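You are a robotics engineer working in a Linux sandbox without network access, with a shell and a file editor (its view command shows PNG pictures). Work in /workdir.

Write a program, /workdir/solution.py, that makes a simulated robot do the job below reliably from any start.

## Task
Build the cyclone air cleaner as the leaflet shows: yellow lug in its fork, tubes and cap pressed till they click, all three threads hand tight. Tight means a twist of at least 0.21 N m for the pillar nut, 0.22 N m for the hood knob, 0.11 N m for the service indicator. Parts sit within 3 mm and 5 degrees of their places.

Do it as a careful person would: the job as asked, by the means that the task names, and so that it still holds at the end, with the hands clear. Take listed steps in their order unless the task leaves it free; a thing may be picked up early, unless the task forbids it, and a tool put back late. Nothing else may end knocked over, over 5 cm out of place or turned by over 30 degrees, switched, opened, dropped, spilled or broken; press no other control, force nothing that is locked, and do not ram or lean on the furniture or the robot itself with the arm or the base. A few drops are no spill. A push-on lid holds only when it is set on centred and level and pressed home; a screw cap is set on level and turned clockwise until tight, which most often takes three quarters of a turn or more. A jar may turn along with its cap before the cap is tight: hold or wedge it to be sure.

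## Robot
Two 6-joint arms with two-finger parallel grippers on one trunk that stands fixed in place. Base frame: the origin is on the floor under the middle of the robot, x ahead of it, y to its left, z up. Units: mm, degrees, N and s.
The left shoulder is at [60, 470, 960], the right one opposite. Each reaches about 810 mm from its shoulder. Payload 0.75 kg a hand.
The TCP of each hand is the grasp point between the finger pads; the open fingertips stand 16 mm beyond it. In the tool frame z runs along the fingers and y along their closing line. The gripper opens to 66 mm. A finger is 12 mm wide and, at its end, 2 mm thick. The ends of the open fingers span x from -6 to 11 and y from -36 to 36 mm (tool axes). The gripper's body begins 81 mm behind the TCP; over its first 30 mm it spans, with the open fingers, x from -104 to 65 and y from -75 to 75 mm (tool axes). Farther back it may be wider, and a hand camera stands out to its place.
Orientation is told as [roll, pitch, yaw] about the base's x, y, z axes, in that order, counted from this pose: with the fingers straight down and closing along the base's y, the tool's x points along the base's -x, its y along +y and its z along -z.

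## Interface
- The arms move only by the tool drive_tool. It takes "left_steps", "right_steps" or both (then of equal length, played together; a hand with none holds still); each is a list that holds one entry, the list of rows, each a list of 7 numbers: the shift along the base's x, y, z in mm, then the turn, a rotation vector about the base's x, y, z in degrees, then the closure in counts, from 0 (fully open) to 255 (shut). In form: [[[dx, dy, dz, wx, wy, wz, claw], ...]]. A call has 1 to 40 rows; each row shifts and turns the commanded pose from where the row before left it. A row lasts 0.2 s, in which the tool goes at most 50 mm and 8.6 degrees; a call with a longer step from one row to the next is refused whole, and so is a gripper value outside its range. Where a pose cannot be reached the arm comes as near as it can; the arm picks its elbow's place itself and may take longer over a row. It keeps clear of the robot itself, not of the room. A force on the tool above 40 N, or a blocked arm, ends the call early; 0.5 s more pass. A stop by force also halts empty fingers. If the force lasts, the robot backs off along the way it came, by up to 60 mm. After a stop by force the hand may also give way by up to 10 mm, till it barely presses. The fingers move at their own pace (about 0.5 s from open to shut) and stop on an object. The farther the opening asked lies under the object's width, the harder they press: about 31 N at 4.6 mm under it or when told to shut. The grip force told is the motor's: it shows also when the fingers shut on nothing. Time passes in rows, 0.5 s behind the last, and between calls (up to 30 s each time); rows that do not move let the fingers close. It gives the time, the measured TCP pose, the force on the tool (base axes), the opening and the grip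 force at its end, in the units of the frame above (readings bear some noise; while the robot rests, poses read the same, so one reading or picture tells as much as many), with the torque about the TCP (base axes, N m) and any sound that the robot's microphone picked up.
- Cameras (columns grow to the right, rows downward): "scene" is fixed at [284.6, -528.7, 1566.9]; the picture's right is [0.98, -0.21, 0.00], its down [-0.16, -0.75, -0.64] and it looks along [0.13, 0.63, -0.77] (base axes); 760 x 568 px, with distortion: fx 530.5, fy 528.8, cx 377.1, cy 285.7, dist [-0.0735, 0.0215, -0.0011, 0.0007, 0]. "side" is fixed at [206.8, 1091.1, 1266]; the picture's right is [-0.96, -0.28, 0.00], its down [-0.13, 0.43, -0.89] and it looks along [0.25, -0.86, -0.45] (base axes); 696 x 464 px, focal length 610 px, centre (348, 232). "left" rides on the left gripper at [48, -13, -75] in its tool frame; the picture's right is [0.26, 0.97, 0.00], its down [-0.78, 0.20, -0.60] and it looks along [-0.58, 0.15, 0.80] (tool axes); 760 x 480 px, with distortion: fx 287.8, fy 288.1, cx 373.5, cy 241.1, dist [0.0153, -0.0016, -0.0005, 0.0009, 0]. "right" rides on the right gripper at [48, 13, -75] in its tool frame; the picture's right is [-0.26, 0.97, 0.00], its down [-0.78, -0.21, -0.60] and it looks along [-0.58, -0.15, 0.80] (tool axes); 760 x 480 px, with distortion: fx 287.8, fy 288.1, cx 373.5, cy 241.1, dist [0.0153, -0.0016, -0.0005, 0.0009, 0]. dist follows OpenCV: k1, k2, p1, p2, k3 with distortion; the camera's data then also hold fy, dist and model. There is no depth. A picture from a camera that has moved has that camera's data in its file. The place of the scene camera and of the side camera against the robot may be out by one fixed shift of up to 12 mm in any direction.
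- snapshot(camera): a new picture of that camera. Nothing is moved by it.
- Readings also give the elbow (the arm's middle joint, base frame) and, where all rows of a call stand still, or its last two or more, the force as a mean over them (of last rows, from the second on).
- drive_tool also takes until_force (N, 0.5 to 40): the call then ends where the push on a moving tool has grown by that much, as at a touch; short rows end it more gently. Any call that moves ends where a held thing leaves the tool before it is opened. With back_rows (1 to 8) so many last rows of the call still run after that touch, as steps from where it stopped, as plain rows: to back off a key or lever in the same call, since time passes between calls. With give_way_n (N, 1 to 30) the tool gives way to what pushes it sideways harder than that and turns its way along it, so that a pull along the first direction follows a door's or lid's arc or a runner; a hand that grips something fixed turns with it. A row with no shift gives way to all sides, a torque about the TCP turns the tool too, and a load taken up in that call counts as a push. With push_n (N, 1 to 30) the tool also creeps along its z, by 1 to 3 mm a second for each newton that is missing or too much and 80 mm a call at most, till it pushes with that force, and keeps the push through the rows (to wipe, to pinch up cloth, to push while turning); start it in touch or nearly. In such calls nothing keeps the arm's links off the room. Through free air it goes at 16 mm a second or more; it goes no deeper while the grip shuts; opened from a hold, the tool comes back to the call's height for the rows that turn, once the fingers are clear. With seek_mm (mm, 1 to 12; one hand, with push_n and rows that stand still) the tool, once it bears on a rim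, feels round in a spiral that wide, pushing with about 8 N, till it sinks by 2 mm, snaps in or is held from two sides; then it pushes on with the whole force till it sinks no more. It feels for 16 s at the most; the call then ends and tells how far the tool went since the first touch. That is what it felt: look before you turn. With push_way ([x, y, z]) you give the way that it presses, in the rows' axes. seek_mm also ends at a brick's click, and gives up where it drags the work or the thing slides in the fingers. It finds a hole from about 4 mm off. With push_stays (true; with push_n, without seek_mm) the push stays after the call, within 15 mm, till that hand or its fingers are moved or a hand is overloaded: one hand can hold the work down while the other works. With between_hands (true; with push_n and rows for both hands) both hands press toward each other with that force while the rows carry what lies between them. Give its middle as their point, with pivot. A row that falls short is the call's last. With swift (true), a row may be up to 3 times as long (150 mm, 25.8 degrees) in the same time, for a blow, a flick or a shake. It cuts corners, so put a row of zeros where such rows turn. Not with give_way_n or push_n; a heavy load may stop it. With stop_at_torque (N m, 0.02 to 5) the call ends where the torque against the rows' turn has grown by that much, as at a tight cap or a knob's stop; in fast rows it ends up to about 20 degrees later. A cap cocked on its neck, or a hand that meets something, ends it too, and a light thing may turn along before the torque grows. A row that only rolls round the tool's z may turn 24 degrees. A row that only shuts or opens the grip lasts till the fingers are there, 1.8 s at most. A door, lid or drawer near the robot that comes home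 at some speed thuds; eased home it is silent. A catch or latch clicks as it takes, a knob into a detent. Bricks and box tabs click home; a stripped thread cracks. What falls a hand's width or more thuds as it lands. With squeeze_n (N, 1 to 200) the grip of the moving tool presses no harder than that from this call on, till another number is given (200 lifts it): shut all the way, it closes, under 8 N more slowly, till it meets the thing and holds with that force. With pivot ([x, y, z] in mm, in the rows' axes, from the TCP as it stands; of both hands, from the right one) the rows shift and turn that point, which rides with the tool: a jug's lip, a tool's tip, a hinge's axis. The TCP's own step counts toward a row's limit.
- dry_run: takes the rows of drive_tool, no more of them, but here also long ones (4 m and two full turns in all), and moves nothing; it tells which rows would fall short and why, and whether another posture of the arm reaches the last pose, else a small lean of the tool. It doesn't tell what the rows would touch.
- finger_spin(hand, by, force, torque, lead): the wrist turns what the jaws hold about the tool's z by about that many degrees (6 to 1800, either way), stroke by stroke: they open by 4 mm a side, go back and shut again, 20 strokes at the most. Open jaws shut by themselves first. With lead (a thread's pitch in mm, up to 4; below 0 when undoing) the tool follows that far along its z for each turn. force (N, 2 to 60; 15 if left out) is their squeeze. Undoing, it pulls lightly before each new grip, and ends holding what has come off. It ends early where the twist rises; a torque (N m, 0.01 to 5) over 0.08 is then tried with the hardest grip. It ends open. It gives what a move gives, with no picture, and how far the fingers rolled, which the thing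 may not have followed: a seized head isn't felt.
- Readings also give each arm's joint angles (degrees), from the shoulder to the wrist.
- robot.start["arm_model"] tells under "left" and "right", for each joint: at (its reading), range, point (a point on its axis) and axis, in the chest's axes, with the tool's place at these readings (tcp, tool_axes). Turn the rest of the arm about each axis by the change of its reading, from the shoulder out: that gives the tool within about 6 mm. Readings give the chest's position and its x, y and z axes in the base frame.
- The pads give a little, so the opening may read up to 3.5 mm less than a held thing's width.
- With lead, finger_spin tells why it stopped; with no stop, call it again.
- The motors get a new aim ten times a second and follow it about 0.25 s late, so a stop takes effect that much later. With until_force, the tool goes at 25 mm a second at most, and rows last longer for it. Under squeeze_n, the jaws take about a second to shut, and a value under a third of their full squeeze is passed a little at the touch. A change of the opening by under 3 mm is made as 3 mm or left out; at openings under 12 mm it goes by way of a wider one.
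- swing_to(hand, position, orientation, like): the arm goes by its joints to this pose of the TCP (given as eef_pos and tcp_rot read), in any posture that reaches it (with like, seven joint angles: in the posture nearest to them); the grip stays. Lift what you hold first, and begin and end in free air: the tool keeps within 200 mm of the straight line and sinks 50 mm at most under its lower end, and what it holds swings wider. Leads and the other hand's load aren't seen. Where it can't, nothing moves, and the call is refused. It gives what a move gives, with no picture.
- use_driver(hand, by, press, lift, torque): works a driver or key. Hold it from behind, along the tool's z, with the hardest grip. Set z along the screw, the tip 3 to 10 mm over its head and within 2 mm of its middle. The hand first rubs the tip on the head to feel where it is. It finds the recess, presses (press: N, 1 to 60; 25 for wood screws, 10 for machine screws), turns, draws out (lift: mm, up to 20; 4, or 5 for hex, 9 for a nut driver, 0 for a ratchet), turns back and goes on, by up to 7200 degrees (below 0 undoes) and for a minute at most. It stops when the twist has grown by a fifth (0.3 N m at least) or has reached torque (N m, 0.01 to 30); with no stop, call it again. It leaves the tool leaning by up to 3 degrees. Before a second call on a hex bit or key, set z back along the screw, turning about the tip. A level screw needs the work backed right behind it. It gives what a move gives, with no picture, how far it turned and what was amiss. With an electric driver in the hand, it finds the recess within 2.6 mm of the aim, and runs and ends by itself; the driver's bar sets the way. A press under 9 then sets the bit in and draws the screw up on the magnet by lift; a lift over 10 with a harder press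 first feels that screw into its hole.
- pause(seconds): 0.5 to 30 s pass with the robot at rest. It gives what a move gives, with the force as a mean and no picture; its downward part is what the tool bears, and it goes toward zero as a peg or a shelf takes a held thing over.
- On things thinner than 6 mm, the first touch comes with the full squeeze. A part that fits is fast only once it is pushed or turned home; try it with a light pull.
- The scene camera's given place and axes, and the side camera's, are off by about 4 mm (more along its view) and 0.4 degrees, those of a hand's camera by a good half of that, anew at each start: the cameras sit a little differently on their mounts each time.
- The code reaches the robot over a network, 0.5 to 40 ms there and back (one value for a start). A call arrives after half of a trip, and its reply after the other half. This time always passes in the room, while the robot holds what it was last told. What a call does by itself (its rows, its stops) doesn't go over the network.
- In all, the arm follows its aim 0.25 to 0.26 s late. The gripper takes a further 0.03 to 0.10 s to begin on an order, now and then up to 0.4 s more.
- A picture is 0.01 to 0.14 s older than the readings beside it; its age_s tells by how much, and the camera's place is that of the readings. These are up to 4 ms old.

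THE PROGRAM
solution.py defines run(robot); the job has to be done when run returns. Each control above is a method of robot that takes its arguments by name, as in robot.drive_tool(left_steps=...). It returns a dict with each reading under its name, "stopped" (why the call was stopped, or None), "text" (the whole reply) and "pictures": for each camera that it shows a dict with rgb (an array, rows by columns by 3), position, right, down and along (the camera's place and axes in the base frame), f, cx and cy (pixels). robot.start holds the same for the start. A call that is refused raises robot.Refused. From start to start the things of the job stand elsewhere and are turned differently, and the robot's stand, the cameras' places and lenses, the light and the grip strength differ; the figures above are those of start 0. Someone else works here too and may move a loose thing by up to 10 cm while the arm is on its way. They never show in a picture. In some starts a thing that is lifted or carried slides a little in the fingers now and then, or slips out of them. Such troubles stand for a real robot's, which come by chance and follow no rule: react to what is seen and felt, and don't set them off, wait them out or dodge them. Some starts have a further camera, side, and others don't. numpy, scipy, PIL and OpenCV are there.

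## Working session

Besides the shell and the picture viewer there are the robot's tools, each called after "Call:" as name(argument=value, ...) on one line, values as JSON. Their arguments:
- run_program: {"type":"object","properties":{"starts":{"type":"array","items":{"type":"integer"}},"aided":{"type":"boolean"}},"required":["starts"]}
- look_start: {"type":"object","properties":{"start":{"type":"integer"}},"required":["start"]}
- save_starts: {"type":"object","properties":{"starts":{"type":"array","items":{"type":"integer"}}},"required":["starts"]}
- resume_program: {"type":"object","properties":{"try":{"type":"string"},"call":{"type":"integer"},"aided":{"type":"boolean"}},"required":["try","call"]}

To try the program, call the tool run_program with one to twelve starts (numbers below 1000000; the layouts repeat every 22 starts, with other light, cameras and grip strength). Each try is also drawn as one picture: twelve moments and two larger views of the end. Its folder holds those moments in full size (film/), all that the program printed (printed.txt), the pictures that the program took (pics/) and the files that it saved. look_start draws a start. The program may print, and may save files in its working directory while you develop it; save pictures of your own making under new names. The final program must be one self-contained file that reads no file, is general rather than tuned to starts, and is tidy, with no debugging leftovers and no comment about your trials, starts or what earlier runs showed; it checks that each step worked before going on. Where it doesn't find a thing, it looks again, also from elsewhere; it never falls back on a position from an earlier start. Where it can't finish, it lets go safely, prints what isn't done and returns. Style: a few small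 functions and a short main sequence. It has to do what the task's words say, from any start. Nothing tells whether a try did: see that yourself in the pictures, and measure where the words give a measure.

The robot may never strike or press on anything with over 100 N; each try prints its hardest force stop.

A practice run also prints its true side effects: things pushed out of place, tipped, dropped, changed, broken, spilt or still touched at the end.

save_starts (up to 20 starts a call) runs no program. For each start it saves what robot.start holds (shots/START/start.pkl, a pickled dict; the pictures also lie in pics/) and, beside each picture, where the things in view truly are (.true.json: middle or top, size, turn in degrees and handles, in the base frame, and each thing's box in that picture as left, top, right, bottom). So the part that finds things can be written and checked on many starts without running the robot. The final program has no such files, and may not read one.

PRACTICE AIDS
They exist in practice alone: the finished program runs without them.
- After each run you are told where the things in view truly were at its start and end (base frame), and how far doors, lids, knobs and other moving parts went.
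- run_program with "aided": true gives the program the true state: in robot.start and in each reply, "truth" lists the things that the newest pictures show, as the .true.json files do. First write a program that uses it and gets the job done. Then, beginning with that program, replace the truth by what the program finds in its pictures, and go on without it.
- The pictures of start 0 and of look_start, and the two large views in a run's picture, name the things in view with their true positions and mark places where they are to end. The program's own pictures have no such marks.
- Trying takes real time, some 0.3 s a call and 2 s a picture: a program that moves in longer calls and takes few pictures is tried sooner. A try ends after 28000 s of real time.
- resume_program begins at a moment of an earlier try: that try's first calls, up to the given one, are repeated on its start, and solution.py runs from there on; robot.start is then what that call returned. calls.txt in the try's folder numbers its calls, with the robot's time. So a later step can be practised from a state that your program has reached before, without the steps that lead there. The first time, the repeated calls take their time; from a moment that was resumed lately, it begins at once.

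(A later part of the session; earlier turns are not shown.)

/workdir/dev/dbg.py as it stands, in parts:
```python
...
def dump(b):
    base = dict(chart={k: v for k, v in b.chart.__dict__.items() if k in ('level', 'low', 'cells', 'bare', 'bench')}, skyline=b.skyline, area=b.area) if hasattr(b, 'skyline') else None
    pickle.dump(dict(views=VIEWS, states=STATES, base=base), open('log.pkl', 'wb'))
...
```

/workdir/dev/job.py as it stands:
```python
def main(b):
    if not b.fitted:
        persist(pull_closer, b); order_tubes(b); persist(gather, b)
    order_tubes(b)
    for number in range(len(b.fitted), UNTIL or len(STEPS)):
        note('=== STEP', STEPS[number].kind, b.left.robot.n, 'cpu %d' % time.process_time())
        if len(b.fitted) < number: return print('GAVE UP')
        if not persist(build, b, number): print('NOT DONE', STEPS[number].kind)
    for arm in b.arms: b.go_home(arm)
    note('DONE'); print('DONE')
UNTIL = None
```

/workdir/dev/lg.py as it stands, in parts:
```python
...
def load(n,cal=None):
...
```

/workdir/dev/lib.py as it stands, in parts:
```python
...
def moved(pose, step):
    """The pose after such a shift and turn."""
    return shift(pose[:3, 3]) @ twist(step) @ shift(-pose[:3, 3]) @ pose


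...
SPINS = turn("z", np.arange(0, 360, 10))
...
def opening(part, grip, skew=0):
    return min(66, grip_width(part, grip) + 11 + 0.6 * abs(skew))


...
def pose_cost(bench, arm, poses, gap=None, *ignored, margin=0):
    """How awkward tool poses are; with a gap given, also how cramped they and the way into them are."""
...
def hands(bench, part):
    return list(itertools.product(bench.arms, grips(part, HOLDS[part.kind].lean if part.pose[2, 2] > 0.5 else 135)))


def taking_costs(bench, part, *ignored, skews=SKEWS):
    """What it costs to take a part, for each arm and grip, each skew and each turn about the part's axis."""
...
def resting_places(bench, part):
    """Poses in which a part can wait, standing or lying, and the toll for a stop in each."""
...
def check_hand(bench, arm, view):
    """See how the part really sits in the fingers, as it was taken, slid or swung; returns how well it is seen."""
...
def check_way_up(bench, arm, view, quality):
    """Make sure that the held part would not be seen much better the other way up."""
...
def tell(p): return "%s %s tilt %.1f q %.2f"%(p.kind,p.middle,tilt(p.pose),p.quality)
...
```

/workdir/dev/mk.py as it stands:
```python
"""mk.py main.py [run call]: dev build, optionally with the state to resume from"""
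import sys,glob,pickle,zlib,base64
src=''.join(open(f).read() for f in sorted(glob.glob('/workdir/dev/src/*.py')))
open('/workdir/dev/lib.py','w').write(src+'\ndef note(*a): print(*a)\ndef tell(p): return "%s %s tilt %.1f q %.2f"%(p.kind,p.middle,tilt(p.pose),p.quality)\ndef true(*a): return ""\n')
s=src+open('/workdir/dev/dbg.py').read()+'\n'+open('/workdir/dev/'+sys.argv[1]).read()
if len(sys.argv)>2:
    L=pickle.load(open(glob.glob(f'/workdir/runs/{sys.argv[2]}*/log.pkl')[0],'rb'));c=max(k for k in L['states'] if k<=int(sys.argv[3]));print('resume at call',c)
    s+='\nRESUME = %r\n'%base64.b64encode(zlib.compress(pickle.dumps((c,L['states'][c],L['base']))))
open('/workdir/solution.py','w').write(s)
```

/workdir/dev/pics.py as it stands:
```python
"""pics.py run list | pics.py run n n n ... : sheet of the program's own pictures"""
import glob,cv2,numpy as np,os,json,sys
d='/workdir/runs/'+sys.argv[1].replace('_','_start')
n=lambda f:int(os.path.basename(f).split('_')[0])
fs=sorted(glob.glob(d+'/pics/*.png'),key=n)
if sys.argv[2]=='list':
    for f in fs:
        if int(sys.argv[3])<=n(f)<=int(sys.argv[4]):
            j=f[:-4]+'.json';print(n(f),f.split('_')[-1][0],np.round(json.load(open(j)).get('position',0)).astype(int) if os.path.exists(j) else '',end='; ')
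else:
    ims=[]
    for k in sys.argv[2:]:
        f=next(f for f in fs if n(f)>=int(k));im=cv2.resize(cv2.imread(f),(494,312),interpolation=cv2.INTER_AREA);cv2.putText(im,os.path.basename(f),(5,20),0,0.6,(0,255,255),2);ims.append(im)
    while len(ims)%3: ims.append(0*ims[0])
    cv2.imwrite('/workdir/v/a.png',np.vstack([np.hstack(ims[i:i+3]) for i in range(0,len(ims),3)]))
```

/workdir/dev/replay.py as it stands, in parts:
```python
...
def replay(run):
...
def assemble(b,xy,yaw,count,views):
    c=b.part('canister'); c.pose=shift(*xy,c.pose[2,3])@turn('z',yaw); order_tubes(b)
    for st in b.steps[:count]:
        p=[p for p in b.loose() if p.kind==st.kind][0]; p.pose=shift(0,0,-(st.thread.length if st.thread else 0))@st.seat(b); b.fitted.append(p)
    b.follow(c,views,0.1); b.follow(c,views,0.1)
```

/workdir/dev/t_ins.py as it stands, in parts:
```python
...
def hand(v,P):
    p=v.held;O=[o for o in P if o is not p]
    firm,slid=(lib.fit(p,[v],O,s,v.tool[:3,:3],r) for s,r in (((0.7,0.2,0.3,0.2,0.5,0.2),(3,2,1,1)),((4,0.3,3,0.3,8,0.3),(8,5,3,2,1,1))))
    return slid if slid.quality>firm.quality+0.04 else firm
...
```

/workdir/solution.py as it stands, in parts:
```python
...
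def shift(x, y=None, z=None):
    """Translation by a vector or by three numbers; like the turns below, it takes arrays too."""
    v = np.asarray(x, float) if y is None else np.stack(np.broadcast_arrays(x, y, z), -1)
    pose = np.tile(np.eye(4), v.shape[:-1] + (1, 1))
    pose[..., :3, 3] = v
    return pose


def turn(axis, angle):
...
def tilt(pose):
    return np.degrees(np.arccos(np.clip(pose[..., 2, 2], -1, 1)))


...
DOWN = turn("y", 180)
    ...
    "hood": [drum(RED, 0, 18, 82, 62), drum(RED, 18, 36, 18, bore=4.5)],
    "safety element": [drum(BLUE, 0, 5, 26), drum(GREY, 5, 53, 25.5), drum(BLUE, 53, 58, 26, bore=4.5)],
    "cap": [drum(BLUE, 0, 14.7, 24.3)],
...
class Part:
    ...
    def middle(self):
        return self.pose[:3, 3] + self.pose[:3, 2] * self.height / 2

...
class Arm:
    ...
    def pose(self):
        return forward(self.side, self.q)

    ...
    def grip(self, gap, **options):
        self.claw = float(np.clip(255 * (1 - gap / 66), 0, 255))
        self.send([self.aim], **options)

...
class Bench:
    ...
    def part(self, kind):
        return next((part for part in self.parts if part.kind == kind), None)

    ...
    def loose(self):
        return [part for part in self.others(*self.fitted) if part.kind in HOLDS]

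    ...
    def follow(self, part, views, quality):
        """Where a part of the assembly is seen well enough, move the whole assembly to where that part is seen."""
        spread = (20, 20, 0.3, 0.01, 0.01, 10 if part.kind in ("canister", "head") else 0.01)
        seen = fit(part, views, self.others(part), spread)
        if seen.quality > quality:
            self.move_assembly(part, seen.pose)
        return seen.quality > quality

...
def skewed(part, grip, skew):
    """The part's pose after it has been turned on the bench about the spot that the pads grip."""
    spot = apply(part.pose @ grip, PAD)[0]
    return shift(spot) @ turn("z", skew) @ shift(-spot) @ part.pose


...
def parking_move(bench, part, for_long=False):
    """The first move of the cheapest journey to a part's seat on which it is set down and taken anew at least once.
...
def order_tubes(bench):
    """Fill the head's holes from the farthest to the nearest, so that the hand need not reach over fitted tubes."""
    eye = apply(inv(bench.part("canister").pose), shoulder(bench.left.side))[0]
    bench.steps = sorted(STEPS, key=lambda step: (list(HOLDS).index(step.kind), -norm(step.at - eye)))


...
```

View /workdir/v/a.png

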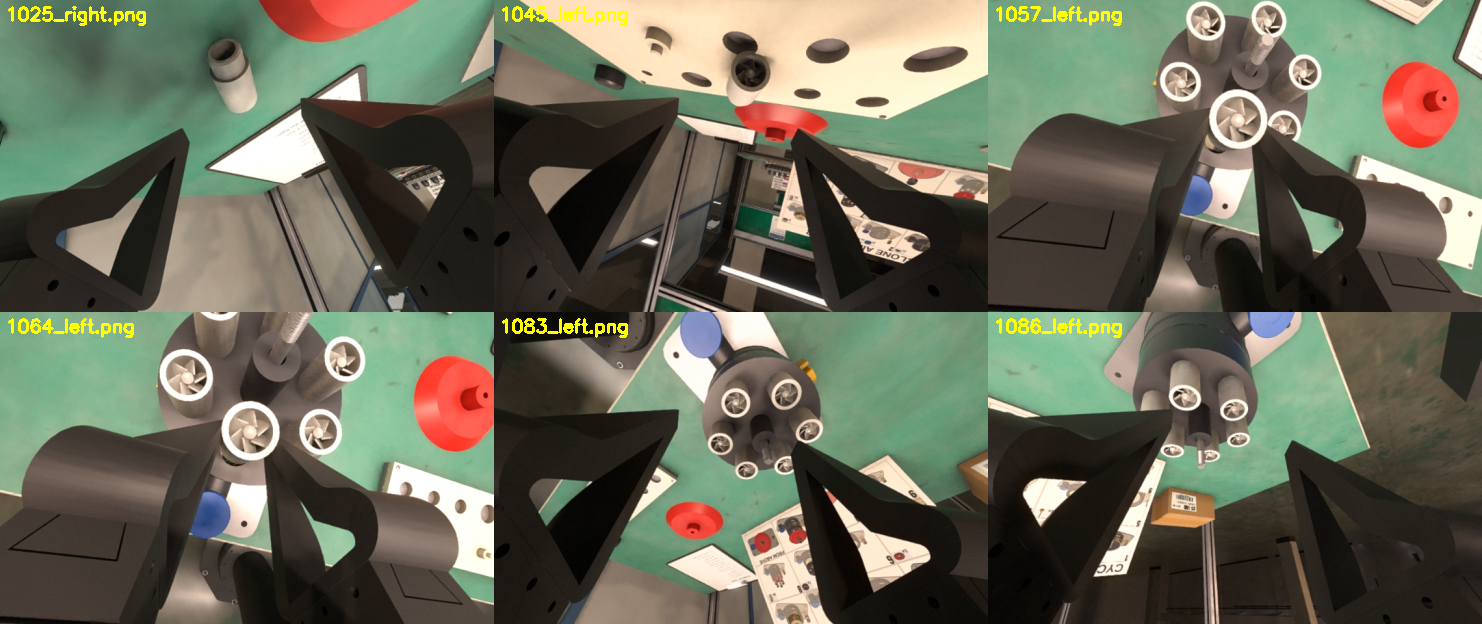

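```bash
cd /workdir/dev; export OMP_NUM_THREADS=1 OPENBLAS_NUM_THREADS=1; python pics.py 059_153 147 162 170 941 946 950; awk '$1>=143 && $1<=183 {printf "%s:%s:%s ", $1, $2, substr($4,1,5)}' ../runs/059_start153/calls.txt; for r in ../runs/0*_start21 ../runs/0*_start87 ../runs/0*_start65; do echo $r; grep -A8 -E "PARK tube \[ ?68" $r/trace.txt | grep -v "   #" | cut -c1-220 | head -8; done
```

```text
143:190.7:swing 144:191.7:pause 145:191.7:snaps 146:193.4:drive 147:194.6:drive 148:195.5:drive 149:196.9:drive 150:197.8:drive 151:211.4:swing 152:213.7:swing 153:215.8:swing 154:216.8:pause 155:216.9:snaps 156:217.7:drive 157:218.8:drive 158:220.0:drive 159:221.4:drive 160:223.0:drive 161:223.9:swing 162:226.0:swing 163:226.8:swing 164:227.9:pause 165:227.9:snaps 166:229.2:drive 167:230.3:drive 168:231.9:drive 169:233.3:drive 170:234.5:drive 171:235.5:swing 172:237.7:swing 173:239.7:swing 174:240.6:swing 175:241.6:pause 176:241.6:snaps 177:242.7:drive 178:243.8:drive 179:244.9:drive 180:246.1:drive 181:247.5:drive 182:248.7:drive 183:250.8:drive ../runs/010_start21
../runs/045_start21
PARK tube [686.   99.5 753.3] tilt 90.4 yaw 28.1 q 0.62 left cost 30.4 lean 90 skew 24 ends 1 [675.5 607.9 753.2] tilt 90
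  hover q 0.50 [-0.4  1.2 -1.5] TRUE tube [684.0, 96.0, 752.0] yaw 113.0 tilt 90
--
PARK tube [687.6 100.9 753.2] tilt 89.8 yaw -151.7 q 0.60 left cost 32.1 lean 45 skew -48 ends 0 [664.  576.  739.7] tilt 0
  hover q 0.54 [-1.2  0.7 -1.6] TRUE tube [685.0, 97.0, 752.0] yaw 114.0 tilt 90
../runs/047_start21
PARK tube [685.5  99.7 753.1] tilt 90.4 yaw 25.5 q 0.60 left cost 30.7 lean 45 skew -48 ends 0 [352.  576.  739.5] tilt 0
  flips 0.60 0.28 0.27
  hover q 0.60 [-0.6  1.4 -1.6] TRUE tube [684.0, 96.0, 752.0] yaw 113.0 tilt 90
../runs/050_start87
PARK tube [685.5 100.3 752.6] tilt 90.2 yaw 37.4 q 0.61 left cost 41.1 lean 90 skew 24 ends 1 [657.6 386.8 752.6] tilt 90
  flips 0.57 0.25 0.25
  hover q 0.57 [ 0.8  1.1 -1.5] TRUE tube [684.0, 96.0, 752.0] yaw 113.0 tilt 90
../runs/049_start65
PARK tube [685.8 100.  752.3] tilt 89.5 yaw -157.9 q 0.62 left cost 28.4 lean 90 skew 24 ends 1 [645.6 374.8 752.3] tilt 90
  flips 0.54 0.27 0.25
  hover q 0.54 [ 0.2  1.  -1.4] TRUE tube [684.0, 96.0, 752.0] yaw 113.0 tilt 90
--
PARK tube [688.1 103.3 752.2] tilt 90.0 yaw 33.6 q 0.60 left cost 32.7 lean 45 skew -48 ends 0 [664.  576.  738.8] tilt 0
  flips 0.61 0.28 0.29
  hover q 0.61 [-0.2  0.5 -1.6] TRUE tube [686.0, 99.0, 752.0] yaw 114.0 tilt 90grep: ../runs/010_start21/trace.txt: No such file or directory
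```

View /workdir/v/a.png

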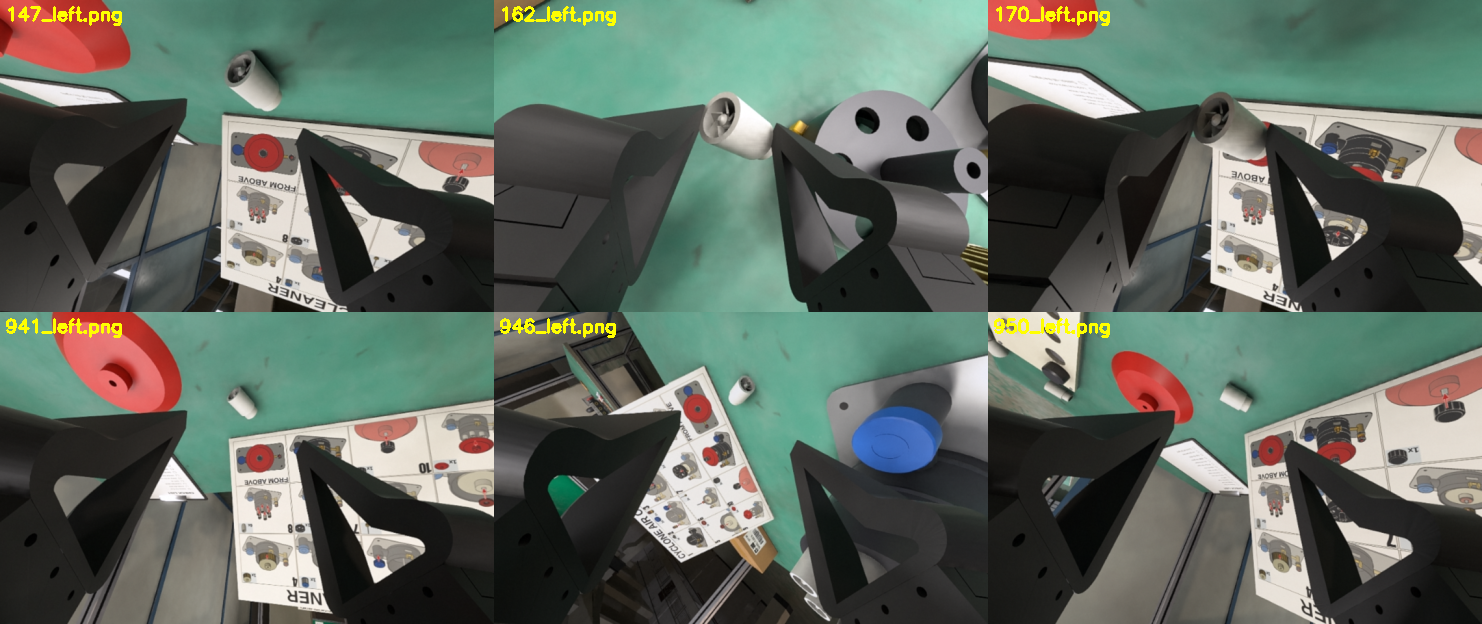

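```bash
cd /workdir/dev; export OMP_NUM_THREADS=1 OPENBLAS_NUM_THREADS=1; python mk.py job.py >/dev/null; cp final_v4.py ../solution.py; cat > t153.py <<'E'
from replay import *
np.set_printoptions(precision=2,suppress=True,linewidth=170)
b,view,ns=replay('059_153')
for p in b.parts: print(tell(p))
t=min((p for p in b.loose() if p.kind=='tube'),key=lambda p:norm(p.middle[:2]-(684,96)))
c=b.part('canister'); V=[view(139),view(143)]
c.pose=shift(482,243,c.pose[2,3])@turn('z',-86); print(b.follow(c,V,0.1))
b.part('safety element').pose[:2,3]=(400,560)
for p,xy in zip(sorted((p for p in b.loose() if p.kind=='tube'),key=lambda p:norm(p.middle[:2]-(419,146)))[:1],[(330,600)]): p.pose[:2,3]=xy
order_tubes(b)
m=parking_move(b,t,True); print(m.cost,m.arm.name,tilt(m.grip@DOWN),m.skew,m.grip[2,1],m.goal[:3,3])
print('hover tool',view(147).tool, skewed(t,m.grip,m.skew)@m.grip,sep='\n')
pickle.dump((m.grip,m.skew),open('/tmp/m.pkl','wb'))
for n in (162,170):
    v=view(n,45); print(n,v.tool)
E
python t153.py 2>&1 | tail -45; grep -n -A14 "^def flips" src/*.py
```

```text
rack [418.57 -98.78 756.66] tilt 0.0 q 0.74
canister [541.39 202.71 793.16] tilt 0.0 q 0.55
head [567.   491.89 785.16] tilt 0.0 q 0.60
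main element [394.08 473.51 781.16] tilt 0.0 q 0.54
hood [607.16 -65.71 757.16] tilt 0.0 q 0.74
safety element [406.   332.71 768.16] tilt 0.0 q 0.52
cap [ 586.42 -201.48  746.53] tilt 0.1 q 0.67
nut [ 518.8  -281.62  750.48] tilt 98.0 q 0.41
indicator [321.54 -38.27 752.64] tilt 90.2 q 0.52
washer [ 401.25 -182.4   759.66] tilt 0.0 q 0.77
knob [ 457.27 -184.68  768.09] tilt 0.6 q 0.65
tube [685.85  99.68 752.61] tilt 90.1 q 0.63
tube [ 452.46 -300.06  752.88] tilt 90.7 q 0.58
tube [ 336.08 -272.16  752.65] tilt 89.7 q 0.52
tube [420.83 147.5  752.87] tilt 88.6 q 0.48
tube [334.56 102.26 752.63] tilt 89.8 q 0.47
tube [320.89 188.69 753.32] tilt 91.8 q 0.41
  follow canister q 0.49 [6.93 0.85 0.2 ]
True
33.560958547891005 left 44.99999999999998 -48 0.0 [472.   552.   739.16]
hover tool
[[ -0.64   0.41   0.65 643.29]
 [  0.29   0.91  -0.3  111.29]
 [ -0.72  -0.    -0.7  807.62]
 [  0.     0.     0.     1.  ]]
[[ -0.64   0.41   0.64 672.85]
 [  0.29   0.91  -0.29  98.26]
 [ -0.71   0.    -0.71 762.92]
 [  0.     0.     0.     1.  ]]
162 [[  0.44  -0.76   0.47 660.24]
 [ -0.55  -0.64  -0.53 585.53]
 [  0.71  -0.02  -0.7  822.56]
 [  0.     0.     0.     1.  ]]
170 [[ -0.63   0.41   0.66 675.8 ]
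 [  0.28   0.91  -0.3   97.18]
 [ -0.72  -0.01  -0.69 811.66]
 [  0.     0.     0.     1.  ]]
src/55_find.py:185:def flips(part):
src/55_find.py-186-    """The part turned end for end, if it then looks much the same."""
src/55_find.py-187-    changes = [turn("z", 180)] if part.kind in ("canister", "rack") else []
src/55_find.py-188-    if part.kind in ("tube", "knob", "cap"):
src/55_find.py-189-        changes = [shift(0, 0, part.height + along) @ turn("y", 180) for along in (-3, 3)]
src/55_find.py-190-    return [Part(part.kind, part.pose @ change) for change in changes]
src/55_find.py-191-
src/55_find.py-192-
src/55_find.py-193-def look_alikes(part):
src/55_find.py-194-    """A part in its pose, in nearby ones, and flipped."""
src/55_find.py-195-    yaws = (0, -9, -4, 4, 9) if part.kind in RESTING and tilt(part.pose) > 45 else (0,)
src/55_find.py-196-    return [Part(part.kind, moved(part.pose, [0, 0, 0, 0, 0, yaw])) for yaw in yaws] + flips(part)
src/55_find.py-197-
src/55_find.py-198-
src/55_find.py-199-def rightly_turned(part, views, others):
```

```bash
cd /workdir/dev; export OMP_NUM_THREADS=1 OPENBLAS_NUM_THREADS=1; cat >> t153.py <<'E'
print('-----')
lib.true=lambda *a:''
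a=b.left; keep=t.pose.copy()
a.held=t; a.grasp=inv(m.grip); a.taken_at=skewed(t,m.grip,m.skew)@m.grip
v=view(162,45)
try: check_way_up(b,a,v,check_hand(b,a,v))
except Trouble as e: print(e)
print(inv(m.grip),a.grasp,sep='\n')
grip=inv(a.grasp); goals,costs=resting_places(b,t); goals=(goals[:,None]@SPINS[::3]).reshape(-1,4,4)
c2=pose_cost(b,a,goals@grip,opening(t,grip),t)+np.repeat(costs,12); print(len(c2),np.isfinite(c2).sum(),c2.min(),goals[c2.argmin()][:3,3])
a.held=None
for xy,yaw in (((685.8,99.7),0),((695.8,90.7),-1)):
    t.pose=moved(keep,[xy[0]-685.8,xy[1]-99.7,0,0,0,yaw]); c=taking_costs(b,t); print(xy,c.min(),np.isfinite(c).sum())
    for (arm,g),row in zip(hands(b,t),c):
        if np.isfinite(row).any(): print('  ',arm.name,'%.0f'%tilt(g@DOWN),'ends %d'%abs(g[2,1]),row.min(1))
E
python t153.py 2>&1 | sed -n '/-----/,$p'
```

```text
-----
in hand q 0.09 0.21 [0.37 0.07 0.04 0.   0.   0.  ] [ 2.44  0.11  5.34  0.06 11.62  0.01] tube [667.63 577.03 805.88] tilt 11.9 q 0.21 
  flip in hand 0.21 0.21
[[  0.71  -0.     0.71 -19.03]
 [ -0.    -1.    -0.    -0.  ]
 [  0.71  -0.    -0.71  33.63]
 [  0.     0.     0.     1.  ]]
[[  0.84   0.     0.55 -16.59]
 [ -0.    -1.     0.     0.11]
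 [  0.55  -0.    -0.84  38.97]
 [  0.     0.     0.     1.  ]]
4752 59 6.324980542993927 [532.    48.   739.16]
(685.8, 99.7) 26.20645248198671 3
   left 45 ends 0 [  inf   inf   inf   inf   inf   inf   inf 26.21   inf]
   left 90 ends 1 [  inf   inf   inf   inf 28.18   inf   inf   inf   inf]
(695.8, 90.7) inf 0
```

```bash
cd /workdir/dev; export OMP_NUM_THREADS=1 OPENBLAS_NUM_THREADS=1; cat > dense.py <<'E'
import glob,os,json,sys,numpy as np
for run in sys.argv[1:]:
    d='/workdir/runs/'+run.replace('_','_start'); n=lambda f:int(os.path.basename(f).split('_')[0])
    fs=[f for f in sorted(glob.glob(d+'/pics/*.json'),key=n) if n(f)>0]; P=np.array([json.load(open(f))['position'] for f in fs]); N=[n(f) for f in fs]
    i=0;print(run,end=': ')
    while i<len(P):
        j=i
        while j+1<len(P) and np.linalg.norm(P[j+1]-P[j])<35: j+=1
        if j-i>=2: print(f'{N[i]}-{N[j]} x{j-i+1} {P[i].round().astype(int)}',end='; ')
        i=j+1
    print()
E
python dense.py 059_146 059_147 059_149 059_152; grep -v -E "s (swing_to|pause|snapshot|drive_tool)$" ../runs/059_start146/calls.txt | head
```

```text
059_146: 211-276 x4 [471 280 910]; 626-771 x8 [471 163 966]; 890-905 x3 [ 499  177 1025]; 1221-1365 x21 [ 368  231 1027]; 1585-1707 x7 [ 470  164 1046]; 
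059_147: 479-542 x4 [551 117 915]; 806-929 x7 [434 132 964]; 1392-1517 x7 [ 432  134 1047]; 
059_149: 237-301 x4 [518 413 913]; 543-667 x7 [516 297 965]; 1062-1195 x21 [ 430  351 1030]; 1372-1494 x7 [ 511  298 1049]; 
059_152: 240-306 x4 [584 439 911]; 679-803 x7 [573 321 964]; 1302-1424 x7 [ 570  321 1049]; 
```

```bash
cd /workdir/dev; export OMP_NUM_THREADS=1 OPENBLAS_NUM_THREADS=1; python pics.py 059_146 list 1180 1240; python pics.py 059_149 list 1020 1075; python pics.py 059_147 list 330 480; python pics.py 059_146 1200 1221 1300; cp ../v/a.png /tmp/a1.png; python pics.py 059_149 1040 1062 1150; cp ../v/a.png /tmp/a2.png;  python -c "
import cv2,numpy as np
cv2.imwrite('/workdir/v/a.png',np.vstack([cv2.imread('/tmp/a1.png'),cv2.imread('/tmp/a2.png')]))"
```

```text
1180 l [ 339  163 1048]; 1184 r [ 472 -367  874]; 1197 r [386   3 866]; 1210 l [322 -27 830]; 1221 l [ 368  231 1027]; 1230 l [ 392  227 1005]; 1237 l [ 391  227 1007]; 1024 l [ 392  339 1079]; 1027 l [ 360  190 1040]; 1031 r [ 511 -183  892]; 1039 r [341 -42 898]; 1052 l [422 115 802]; 1062 l [ 430  351 1030]; 1069 l [ 436  349 1010]; 1075 l [ 434  348 1011]; 332 l [ 451  128 1040]; 336 l [447 340 975]; 339 l [306 107 965]; 342 l [ 554  248 1036]; 346 l [ 285  727 1015]; 349 l [ 432  188 1185]; 352 l [ 282  563 1159]; 355 l [ 461  503 1142]; 358 l [ 183  602 1211]; 361 l [ 216  204 1148]; 364 l [ 442  398 1104]; 368 l [ 557  264 1134]; 371 l [ 237  291 1157]; 374 l [ 537  551 1192]; 378 r [ 504 -465 1166]; 381 r [ 528 -141 1076]; 384 r [ 357 -435 1082]; 387 r [ 409 -431 1007]; 391 r [ 410 -340 1197]; 394 r [ 194 -376 1209]; 397 r [ 407 -170 1161]; 400 r [ 194 -219 1127]; 403 r [ 453 -377 1112]; 406 r [ 398    9 1028]; 410 l [ 330  203 1085]; 413 l [ 509  324 1027]; 417 l [ 298   14 1027]; 420 l [ 264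  261 1037]; 423 l [ 490  184 1080]; 427 l [464 402 900]; 436 l [526 596 890]; 447 l [506 708 814]; 458 l [534 160 948]; 469 l [492 204 992]; 473 l [403  76 964]; 479 l [551 117 915]; 
```

View /workdir/v/a.png

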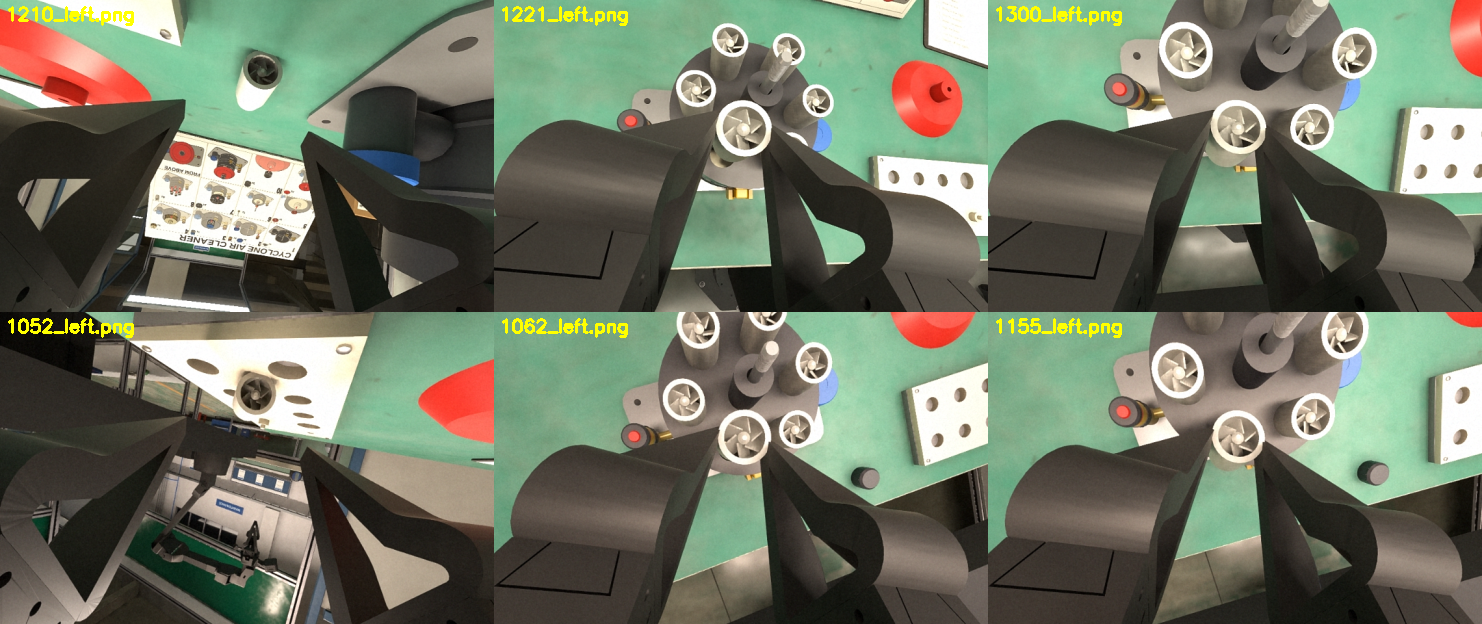

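```bash
cd /workdir; python - <<'E'
import re,glob,collections
st=collections.defaultdict(list)
for f in sorted(glob.glob('runs/0[45][0-9]_*/trace.txt')):
    if int(f[5:8])<47: continue
    s=open(f).read().split('=== STEP ')[1:]
    tubes=[x for x in s if x.startswith('tube')]
    if len(tubes)!=6: continue
    for k,x in enumerate(tubes):
        n=x.count('lowered'); lean=re.findall(r'FETCH.*lean (\d+)',x)
        st[k].append(n)
        if n>3: print(f[5:17],k,n,lean)
for k,v in st.items(): print(k,sorted(collections.Counter(v).items()))
E
grep -v "^   #" runs/057_start125/trace.txt | awk '/=== STEP tube/{n++} n==6' | head -14 | cut -c1-250
```

```text
047_start15/ 0 9 ['38']
047_start18/ 5 70 ['0', '45', '60', '60', '60', '60', '60', '60', '60', '60', '60', '60', '60', '60', '60', '0', '60', '60', '60', '60', '60', '60', '60', '60', '60', '60', '60', '60', '60', '60', '60', '60', '60', '60', '60']
047_start23/ 4 23 ['0', '38', '38']
047_start33/ 1 17 ['38', '38', '38', '38', '38']
047_start36/ 1 7 ['0', '38']
047_start7/t 4 13 ['0', '60']
048_start28/ 4 28 ['0', '38', '0', '90']
048_start40/ 5 7 ['0', '52']
050_start63/ 0 5 ['52']
050_start66/ 5 23 ['75', '38', '20']
050_start67/ 5 22 ['0', '38', '20', '75']
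052_start116 5 8 ['0', '20']
052_start121 4 4 ['0', '10']
054_start136 0 5 ['52']
054_start137 0 5 ['52']
054_start137 5 14 ['0', '38']
057_start125 5 21 ['0', '45', '75']
057_start144 5 8 ['0', '20']
0 [(1, 61), (2, 2), (3, 1), (5, 3), (9, 1)]
1 [(1, 63), (2, 2), (3, 1), (7, 1), (17, 1)]
2 [(1, 68)]
3 [(1, 62), (2, 6)]
4 [(1, 37), (2, 23), (3, 4), (4, 1), (13, 1), (23, 1), (28, 1)]
5 [(0, 1), (1, 23), (2, 25), (3, 11), (7, 1), (8, 2), (14, 1), (21, 1), (22, 1), (23, 1), (70, 1)]
=== STEP tube 1031 cpu 215
FETCH tube [ 611.9 -328.   751.9] tilt 88.9 yaw -47.7 q 0.46 cost inf lean 0
PARK tube [ 611.9 -328.   751.9] tilt 88.9 yaw -47.7 q 0.46 right cost 9.1 lean 90 skew 0 ends 0 [ 440.6 -100.9  769.7] tilt 90
  flips 0.53 0.25 0.25
  hover q 0.53 [-1.   0.2 -0.3] TRUE tube [608.0, -326.0, 752.0] yaw -136.0 tilt 90
  gap 24.0 grasp off [ 0.5 -1.1 -3.   0.3 -0.  -0.2]
in hand q 0.50 0.51 [-0.4 -0.1  0.2  0.   0.2  0.2] [-0.4 -0.2  0.3  0.   0.2  0.3] tube [419.4 -94.8 797.8] tilt 89.5 yaw -146.5 q 0.50 TRUE tube [415.0, -93.0, 799.0] yaw 69.0 tilt 90
  flip in hand 0.50 0.29
  down [-0.2  0.7 -0.6  0.1  0.1 -0. ] [-0.2 -0.6  5.5]
FETCH tube [418.8 -92.4 769.2] tilt 89.9 yaw 157.4 q 0.46 cost 4.3 lean 45
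  flips 0.65 0.35 0.25
  hover q 0.65 [0.6 1.4 0.4] TRUE tube [414.0, -90.0, 770.0] yaw 70.0 tilt 90
  gap 24.2 grasp off [ 0.1 -0.1 -0.9 -0.1  0.   0.4]
#1060 swing_to REFUSED it found no way there; nothing moved
```

```bash
cd /workdir; python - <<'E'
import re,glob,numpy as np
np.set_printoptions(precision=1,suppress=True,linewidth=200)
v=lambda s:np.array([float(x) for x in s.replace(',',' ').split()])
rows={k:[] for k in range(6)}
for f in sorted(glob.glob('runs/0[5][0-9]_*/trace.txt')):
    s=open(f).read().split('=== STEP ')[1:]
    tubes=[x for x in s if x.startswith('tube')]
    if len(tubes)!=6: continue
    for k,x in enumerate(tubes):
        try:
            pre=x[:x.index('lowered')]
            ih=re.findall(r'in hand.*?\] tube \[([^\]]*)\] tilt (\S+).*?TRUE tube \[([^\]]*)\] yaw \S+ tilt (\d+)',pre)[-1]
            fo=re.findall(r'follow head q (\S+) \[([^\]]*)\]',pre)[-1]
            lo=re.findall(r'lowered \[([^\]]*)\] wanted (\S+) \[([^\]]*)\]',x)
            se=re.findall(r'SEATED\? tube \[([^\]]*)\].*?\[([^\]]*)\] TRUE tube \[([^\]]*)\]',x)[-1]
            f2=re.findall(r'follow head q (\S+) \[([^\]]*)\]',x)[-1]
            lean=re.findall(r'FETCH.*lean (\d+)',pre)[-1]
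            held_err=(v(ih[0])-v(ih[2]))[:2]
            hole_bel=v(se[0])[:2]-v(se[1])[:2]-v(f2[1])[:2]
            hole_err=hole_bel-v(se[2])[:2]
            rows[k].append((*(hole_err-held_err),len(lo),float(lean),float(ih[1]),float(ih[3]),float(fo[0]),*v(fo[1])[:2],*v(lo[0][0])[:3]))
        except Exception as e: pass
for k in rows:
    a=np.array(rows[k]); print(k,len(a),'median',np.median(a,0),'std',a[:,:2].std(0))
print('aim err x y | n | lean | tilt seen, true | follow q, dx dy | lowered')
print(np.array(rows[5])[-24:])
E
```

```text
0 37 median [-0.6  0.2  1.  52.   1.   1.   0.5 -0.1 -0.1  0.9 -0.3  1.2] std [0.7 0.7]
1 37 median [-0.4 -0.1  1.  60.   1.1  1.   0.5  0.  -0.1  1.  -0.5  1. ] std [0.8 0.7]
2 37 median [-0.2  0.1  1.  75.   1.   1.   0.5  0.2 -0.2  0.8 -0.3  1.2] std [0.8 0.7]
3 37 median [-0.2 -0.2  1.  52.   1.   1.   0.6 -0.2 -0.3  0.9 -0.2  1.3] std [0.7 0.7]
4 37 median [ 0.5 -0.1  1.  45.   1.1  1.   0.5 -0.1 -0.1  0.7 -0.4  1.7] std [0.8 0.7]
5 37 median [ 0.7 -0.2  2.  38.   1.1  1.   0.5  0.1 -0.3  1.1 -0.6 10.1] std [1.3 1.4]
aim err x y | n | lean | tilt seen, true | follow q, dx dy | lowered
[[ 0.7 -0.6  1.  38.   1.6  1.   0.6  0.1 -0.8  0.4  0.   1.5]
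 [ 1.7 -0.2  1.  60.   1.1  1.   0.5  0.1  0.4  0.6  0.1  1.5]
 [ 0.7  0.3  2.  38.   1.1  1.   0.6 -0.6  0.3  0.9  0.4  9.3]
 [ 1.1 -1.4  8.  20.   0.8  1.   0.5  0.6 -0.3  1.4 -1.3 12.9]
 [ 1.8 -0.3  1.  38.   1.3  0.   0.6 -0.4 -0.5  0.3  0.3  0.5]
 [ 0.9 -0.1  1.  38.   1.3  1.   0.5  0.2 -0.9  0.9 -0.5  0.1]
 [ 1.7  1.2  2.  45.   0.8  1.   0.5  0.6 -0.6 -0.  -1.2 10.4]
 [ 0.4  0.3  1.  75.   0.7  1.   0.4 -0.   0.2  1.1 -1.3  0.6]
 [ 0.7 -0.1  3.  45.   1.3  1.   0.5 -0.3  0.2  1.4 -0.5 10.5]
 [ 1.7 -0.7  2.  45.   0.5  1.   0.6  0.5 -0.5  1.3  0.2 11.1]
 [-1.5  0.3  2.  38.   1.   1.   0.6  0.4 -0.5  1.9 -0.9 10.8]
 [ 1.1  0.3  3.  60.   0.8  1.   0.6  0.6  0.5  1.   0.2 11.2]
 [-1.5  0.9 14.  38.   8.4  1.   0.5 -0.6  0.6  1.   0.6  9.6]
 [ 1.4 -1.9  2.  52.   1.   1.   0.5 -0.5 -1.2  1.1 -0.4  9.5]
 [ 1.1  0.2  2.  45.   1.2  1.   0.5  0.2  0.1  1.4 -0.7 11. ]
 [ 0.5  4.8 21.  45.  15.7  4.   0.5 -0.5  0.1  1.2 -1.8 10. ]
 [-0.1 -0.7  1.  20.   1.   2.   0.5 -0.1 -0.3  1.6 -1.3  1.5]
 [ 0.3 -0.8  2.  30.   1.2  2.   0.6  0.4 -0.2  2.  -0.4 10.6]
 [-2.9 -1.9  1.  52.   1.5  2.   0.5 -1.8  0.8  1.1 -0.8 -0.4]
 [ 0.3 -0.4  2.  45.   1.3  1.   0.5 -0.6 -1.1  0.5 -0.6  9.7]
 [ 0.6 -0.9  2.  38.   1.2  1.   0.5  1.1 -0.5  1.3 -0.7 11.2]
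 [-0.2 -0.8  2.  38.   1.3  1.   0.5 -0.4  0.5  0.9 -0.2 10. ]
 [ 0.6 -0.7  2.  38.   1.   1.   0.5  0.  -0.4  1.2 -1.1 10.1]
 [ 0.9  0.4  8.  20.   0.9  1.   0.5  0.3  0.3  1.3 -1.9 11.6]]
```

```bash
cd /workdir; python - <<'E'
import re,glob,numpy as np,collections
np.set_printoptions(precision=1,suppress=True,linewidth=200)
v=lambda s:np.array([float(x) for x in s.replace(',',' ').split()])
rows=collections.defaultdict(list);cnt=collections.defaultdict(collections.Counter);miss=collections.defaultdict(list)
for f in sorted(glob.glob('runs/0[45][0-9]_*/trace.txt')):
    if int(f[5:8])<48: continue
    s=open(f).read().split('=== STEP ')[1:];t=0
    for x in s:
        k=x.split()[0]
        if k=='tube': k+=str(t);t+=1
        lo=re.findall(r'lowered \[([^\]]*)\] wanted (\S+) \[([^\]]*)\]',x)
        if not lo: continue
        cnt[k][min(len(lo),7)]+=1
        (rows if len(lo)==1 else miss)[k].append(np.r_[v(lo[0][0])[:3],v(lo[0][2])])
for k in rows: print(k,[cnt[k][i] for i in range(1,8)],'hit',np.median(rows[k],0),'miss',np.median(miss[k],0) if miss[k] else '')
E
awk '/=== STEP tube/{n++} n==6' runs/057_start144/trace.txt | awk '/follow head/{m++} m==1' | head -34 | cut -c1-190
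```

```text
indicator [49, 6, 4, 2, 1, 0, 1] hit [ 0.1  0.4  2.4 -4.6  2.   9.9] miss [ 0.3 -0.9  7.2 -4.3  1.9 10.2]
safety [61, 2, 0, 0, 0, 0, 0] hit [ 0.8 -0.2  0.2 -3.7  1.8 11.6] miss [ 1.4 -0.7  6.8 -2.3  1.4  7.6]
main [62, 1, 0, 0, 0, 0, 0] hit [ 1.3 -0.2  0.2 -2.4  1.4 11.4] miss [ 1.8 -0.6  3.9 -1.8  1.2 11.6]
washer [53, 5, 2, 0, 0, 0, 3] hit [ 0.9 -0.4 -1.6 -1.8  0.7 11. ] miss [ 0.9 -0.3 13.5 -2.6  0.9  8.2]
nut [57, 1, 1, 0, 0, 0, 2] hit [-0.3 -1.   1.4 -2.8  0.9 12.2] miss [ 0.6  0.2 -1.9 -0.6 -0.2  4.9]
head [57, 0, 2, 0, 1, 0, 0] hit [ 1.1 -0.1 -0.3 -2.1  1.1 12.2] miss [ 0.7 -0.3  7.1 -4.3 -0.1 13.8]
tube0 [57, 1, 0, 0, 3, 0, 0] hit [ 0.9 -0.4  1.2 -1.3  1.   9.2] miss [ 0.2  0.8 11.7 -2.   0.4  9.3]
tube1 [58, 1, 2, 0, 0, 0, 0] hit [ 1.  -0.5  1.1 -1.6  1.2  9. ] miss [ 0.8 -0.6 10.9 -4.7  3.3  9.4]
tube2 [59, 1, 0, 1, 0, 0, 0] hit [ 0.9 -0.4  1.1 -2.8  1.8  9.3] miss [ 1.9 -0.9 10.2 -4.2  1.4 11.2]
tube3 [53, 5, 0, 0, 0, 0, 0] hit [ 0.9 -0.3  1.2 -3.1  1.8  9.9] miss [ 1.  -0.5 10.4 -4.5  1.7  8.8]
tube5 [18, 22, 9, 0, 0, 0, 7] hit [ 0.7 -0.3  0.9 -6.2  2.8 10.1] miss [ 1.1 -0.7 10.6 -5.1  2.5 10.9]
hood [42, 11, 1, 0, 1, 0, 0] hit [ 0.6 -0.2  0.8 -2.8  1.4  9.7] miss [ 1.  -0.3 31.9 -4.6  2.1 10.3]
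knob [54, 0, 0, 0, 0, 0, 1] hit [ 0.2  0.2  1.1 -2.2  0.8 12.2] miss [ 0.4  0.1  8.  -1.6  1.  12.2]
cap [54, 10, 0, 0, 0, 0, 1] hit [ 0.6 -0.3 -0.3 -3.   1.8  9.6] miss [ 0.9 -0.4 10.1 -1.3  0.5  7.7]
tube4 [30, 21, 4, 1, 0, 0, 1] hit [ 0.6 -0.3  1.2 -5.   2.2  9.8] miss [ 0.8 -0.4 10.6 -4.7  2.5 10. ]
  follow head q 0.51 [0.3 0.3 0.1]
   #1090 1378s drive l 3 [ -0.2   0.2 -32.6] p [455.4 275.  916.3] F [ 0. -0.  0.] Mz 0.02 gap 25.0  
   #1091 1379s drive l 3 [-0.2 -1.8  6.9] p [454.9 275.7 915.7] F [ 0.  0. -0.] Mz 0.03 gap 25.0  
   #1092 1380s drive l 3 [ -0.7   0.2 -10.9] p [455.2 274.6 912.1] F [-0.  0.  1.] Mz 0.02 gap 25.0  
   #1093 1382s drive l 3 [ 1.   2.1 -4.1] p [455.8 274.  909.7] F [-2.  0.  9.] Mz 0.05 gap 25.0  
  lowered [ 1.3 -1.9 11.6 -0.2 -0.3 -0.2] wanted 10 [-1.6  0.1  8.7] 25.0
   #1094 1383s drive l 3 [ 3.5 -3.9 22.4] p [456.2 273.3 917.2] F [ 1. -1. -2.] Mz 0.01 gap 25.0  
   #1096 view 123
in hand q 0.60 0.61 [ 0.1 -0.  -0.2  0.2  0.  -0.1] [ 0.2 -0.1 -0.5  0.2 -0.  -0.1] tube [458.1 271.5 895.3] tilt 0.7 yaw 149.8 q 0.60 TRUE tube [455.0, 272.0, 897.0] yaw -6.0 tilt 1
   #1097 1385s drive l 3 [-5.8  2.8 -9.7] p [454.4 275.5 915.9] F [ 2. -2. -1.] Mz -0.01 gap 25.0  
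   #1098 1386s drive l 3 [ 1.9  1.4 -9.1] p [454.9 275.6 912. ] F [ 1. -1.  1.] Mz 0.01 gap 25.0  
   #1099 1387s drive l 3 [-0.3 -0.8 -4. ] p [455.5 275.3 908.9] F [-1.  1.  7.] Mz 0.02 gap 25.0  
   #1100 1388s drive l 3 [ 0. -0. -4.] p [457.  274.3 908.9] F [-2.  1. 11.] Mz 0.05 gap 24.6  
  lowered [ 3.1 -2.2 10.9 -0.5 -0.6  0.1] wanted 6 [-2.4  0.7 11.2] 24.6
   #1101 1390s drive l 3 [ 5.2 -3.  26. ] p [456.4 274.2 915.3] F [ 1. -0. -2.] Mz -0.03 gap 24.6  
   #1103 view 124
in hand q 0.34 0.64 [ 0.3  0.  -0.2  0.   0.3 -0. ] [ 2.7 -0.  -1.7  0.   3.9 -0. ] tube [456.7 272.7 893.9] tilt 3.5 yaw 152.6 q 0.64 TRUE tube [454.0, 273.0, 895.0] yaw 1.0 tilt 3
   #1104 1392s drive l 3 [-4.9  2.5 -4.5] p [454.4 275.3 914.7] F [ 4. -3. -1.] Mz -0.02 gap 24.6  
   #1105 1393s drive l 3 [-1.4 -0.2 -5.9] p [454.3 275.3 914.7] F [ 2. -1.  0.] Mz 0.01 gap 24.6  
   #1106 1394s drive l 3 [-0.  -0.1 -9.3] p [454.2 274.8 909.5] F [1. 1. 1.] Mz -0.01 gap 24.6  
   #1107 1395s drive l 3 [ 0. -0. -4.] p [454.7 275.1 907.7] F [-2.  3.  9.] Mz 0.0 gap 24.2  
  lowered [ 1.5 -0.3 10.6 -0.1 -0.3  0. ] wanted 9 [-2.5  2.7  9.1] 24.2
   #1108 1396s drive l 3 [ 4.1 -1.6 22.3] p [454.1 275.7 913.5] F [ 2. -0. -2.] Mz -0.01 gap 24.2  
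   #1110 view 125
in hand q 0.65 0.65 [ 0.1  0.  -0.1  0.   0.2 -0. ] [ 0.2 -0.  -0.1  0.   0.2 -0. ] tube [455.8 274.2 892.5] tilt 0.2 yaw 147.6 q 0.65 TRUE tube [453.0, 275.0, 894.0] yaw -3.0 tilt 0
   #1111 1399s drive l 3 [ -0.7   1.2 -10.8] p [455.1 276.6 913. ] F [-2.  0.  0.] Mz 0.0 gap 24.2  
   #1112 1400s drive l 3 [-1.1  2.9 -7.2] p [456.1 277.2 910.8] F [ 0. -1.  2.] Mz 0.03 gap 24.2  
   #1113 1401s drive l 3 [-0.4 -0.6 -4.2] p [456.3 276.7 908.6] F [-3.  1.  7.] Mz 0.04 gap 24.2  
  lowered [ 1.  -0.5 11.2  0.1 -0.2  0. ] wanted 9 [-2.8  0.8  7.2] 24.2
   #1114 1402s drive l 3 [ 3.7 -1.8 23.1] p [455.8 276.3 915.2] F [ 0.  0. -2.] Mz -0.03 gap 24.2  
   #1116 view 126
in hand q 0.67 0.67 [ 0.1  0.  -0.  -0.   0.1  0. ] [ 0.1  0.  -0.1 -0.   0.2 -0. ] tube [457.  274.6 893.8] tilt 0.1 yaw 155.0 q 0.67 TRUE tube [454.0, 275.0, 895.0] yaw 4.0 tilt 0
   #1117 1404s drive l 3 [-3.2 -1.5 -3.8] p [454.8 272.6 915.3] F [ 2. -2. -1.] Mz 0.0 gap 24.2  
   #1118 1406s drive l 3 [-0.5  0.7 -9.8] p [454.  272.6 913.8] F [-1.  1.  0.] Mz 0.01 gap 24.2  
```

```bash
cd /workdir/dev; export OMP_NUM_THREADS=1 OPENBLAS_NUM_THREADS=1; python - <<'E'
import re,glob,numpy as np
v=lambda s:np.array([float(x) for x in s.replace(',',' ').split()])
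R=[]
for f in sorted(glob.glob('../runs/05[0-9]_*/trace.txt')):
    T=np.array([v(x)[:2] for x in re.findall(r'SEATED\? tube.*TRUE tube \[([^\]]*, 877.0)\]',open(f).read())])
    if len(T)==6: R.append(np.linalg.norm(T-T.mean(0),axis=1).mean())
print(len(R),np.median(R),np.std(R))
E
python pics.py 059_147 list 230 335; python pics.py 059_147 $(python pics.py 059_147 list 270 333 | tr ';' '\n' | awk 'NF{print $1}' | tail -9)
```

```text
35 46.58319975840477 0.1846467893948081
230 l [256 -87 881]; 242 l [569 522 866]; 253 l [505 705 812]; 263 l [534 158 949]; 275 l [492 205 994]; 279 l [402  76 964]; 285 l [551 118 915]; 307 l [550 116 903]; 313 l [472 135 995]; 317 l [466 279 955]; 320 l [ 477  189 1008]; 323 l [384  94 941]; 326 l [491 293 939]; 329 l [ 525   98 1005]; 332 l [ 451  128 1040]; 
```

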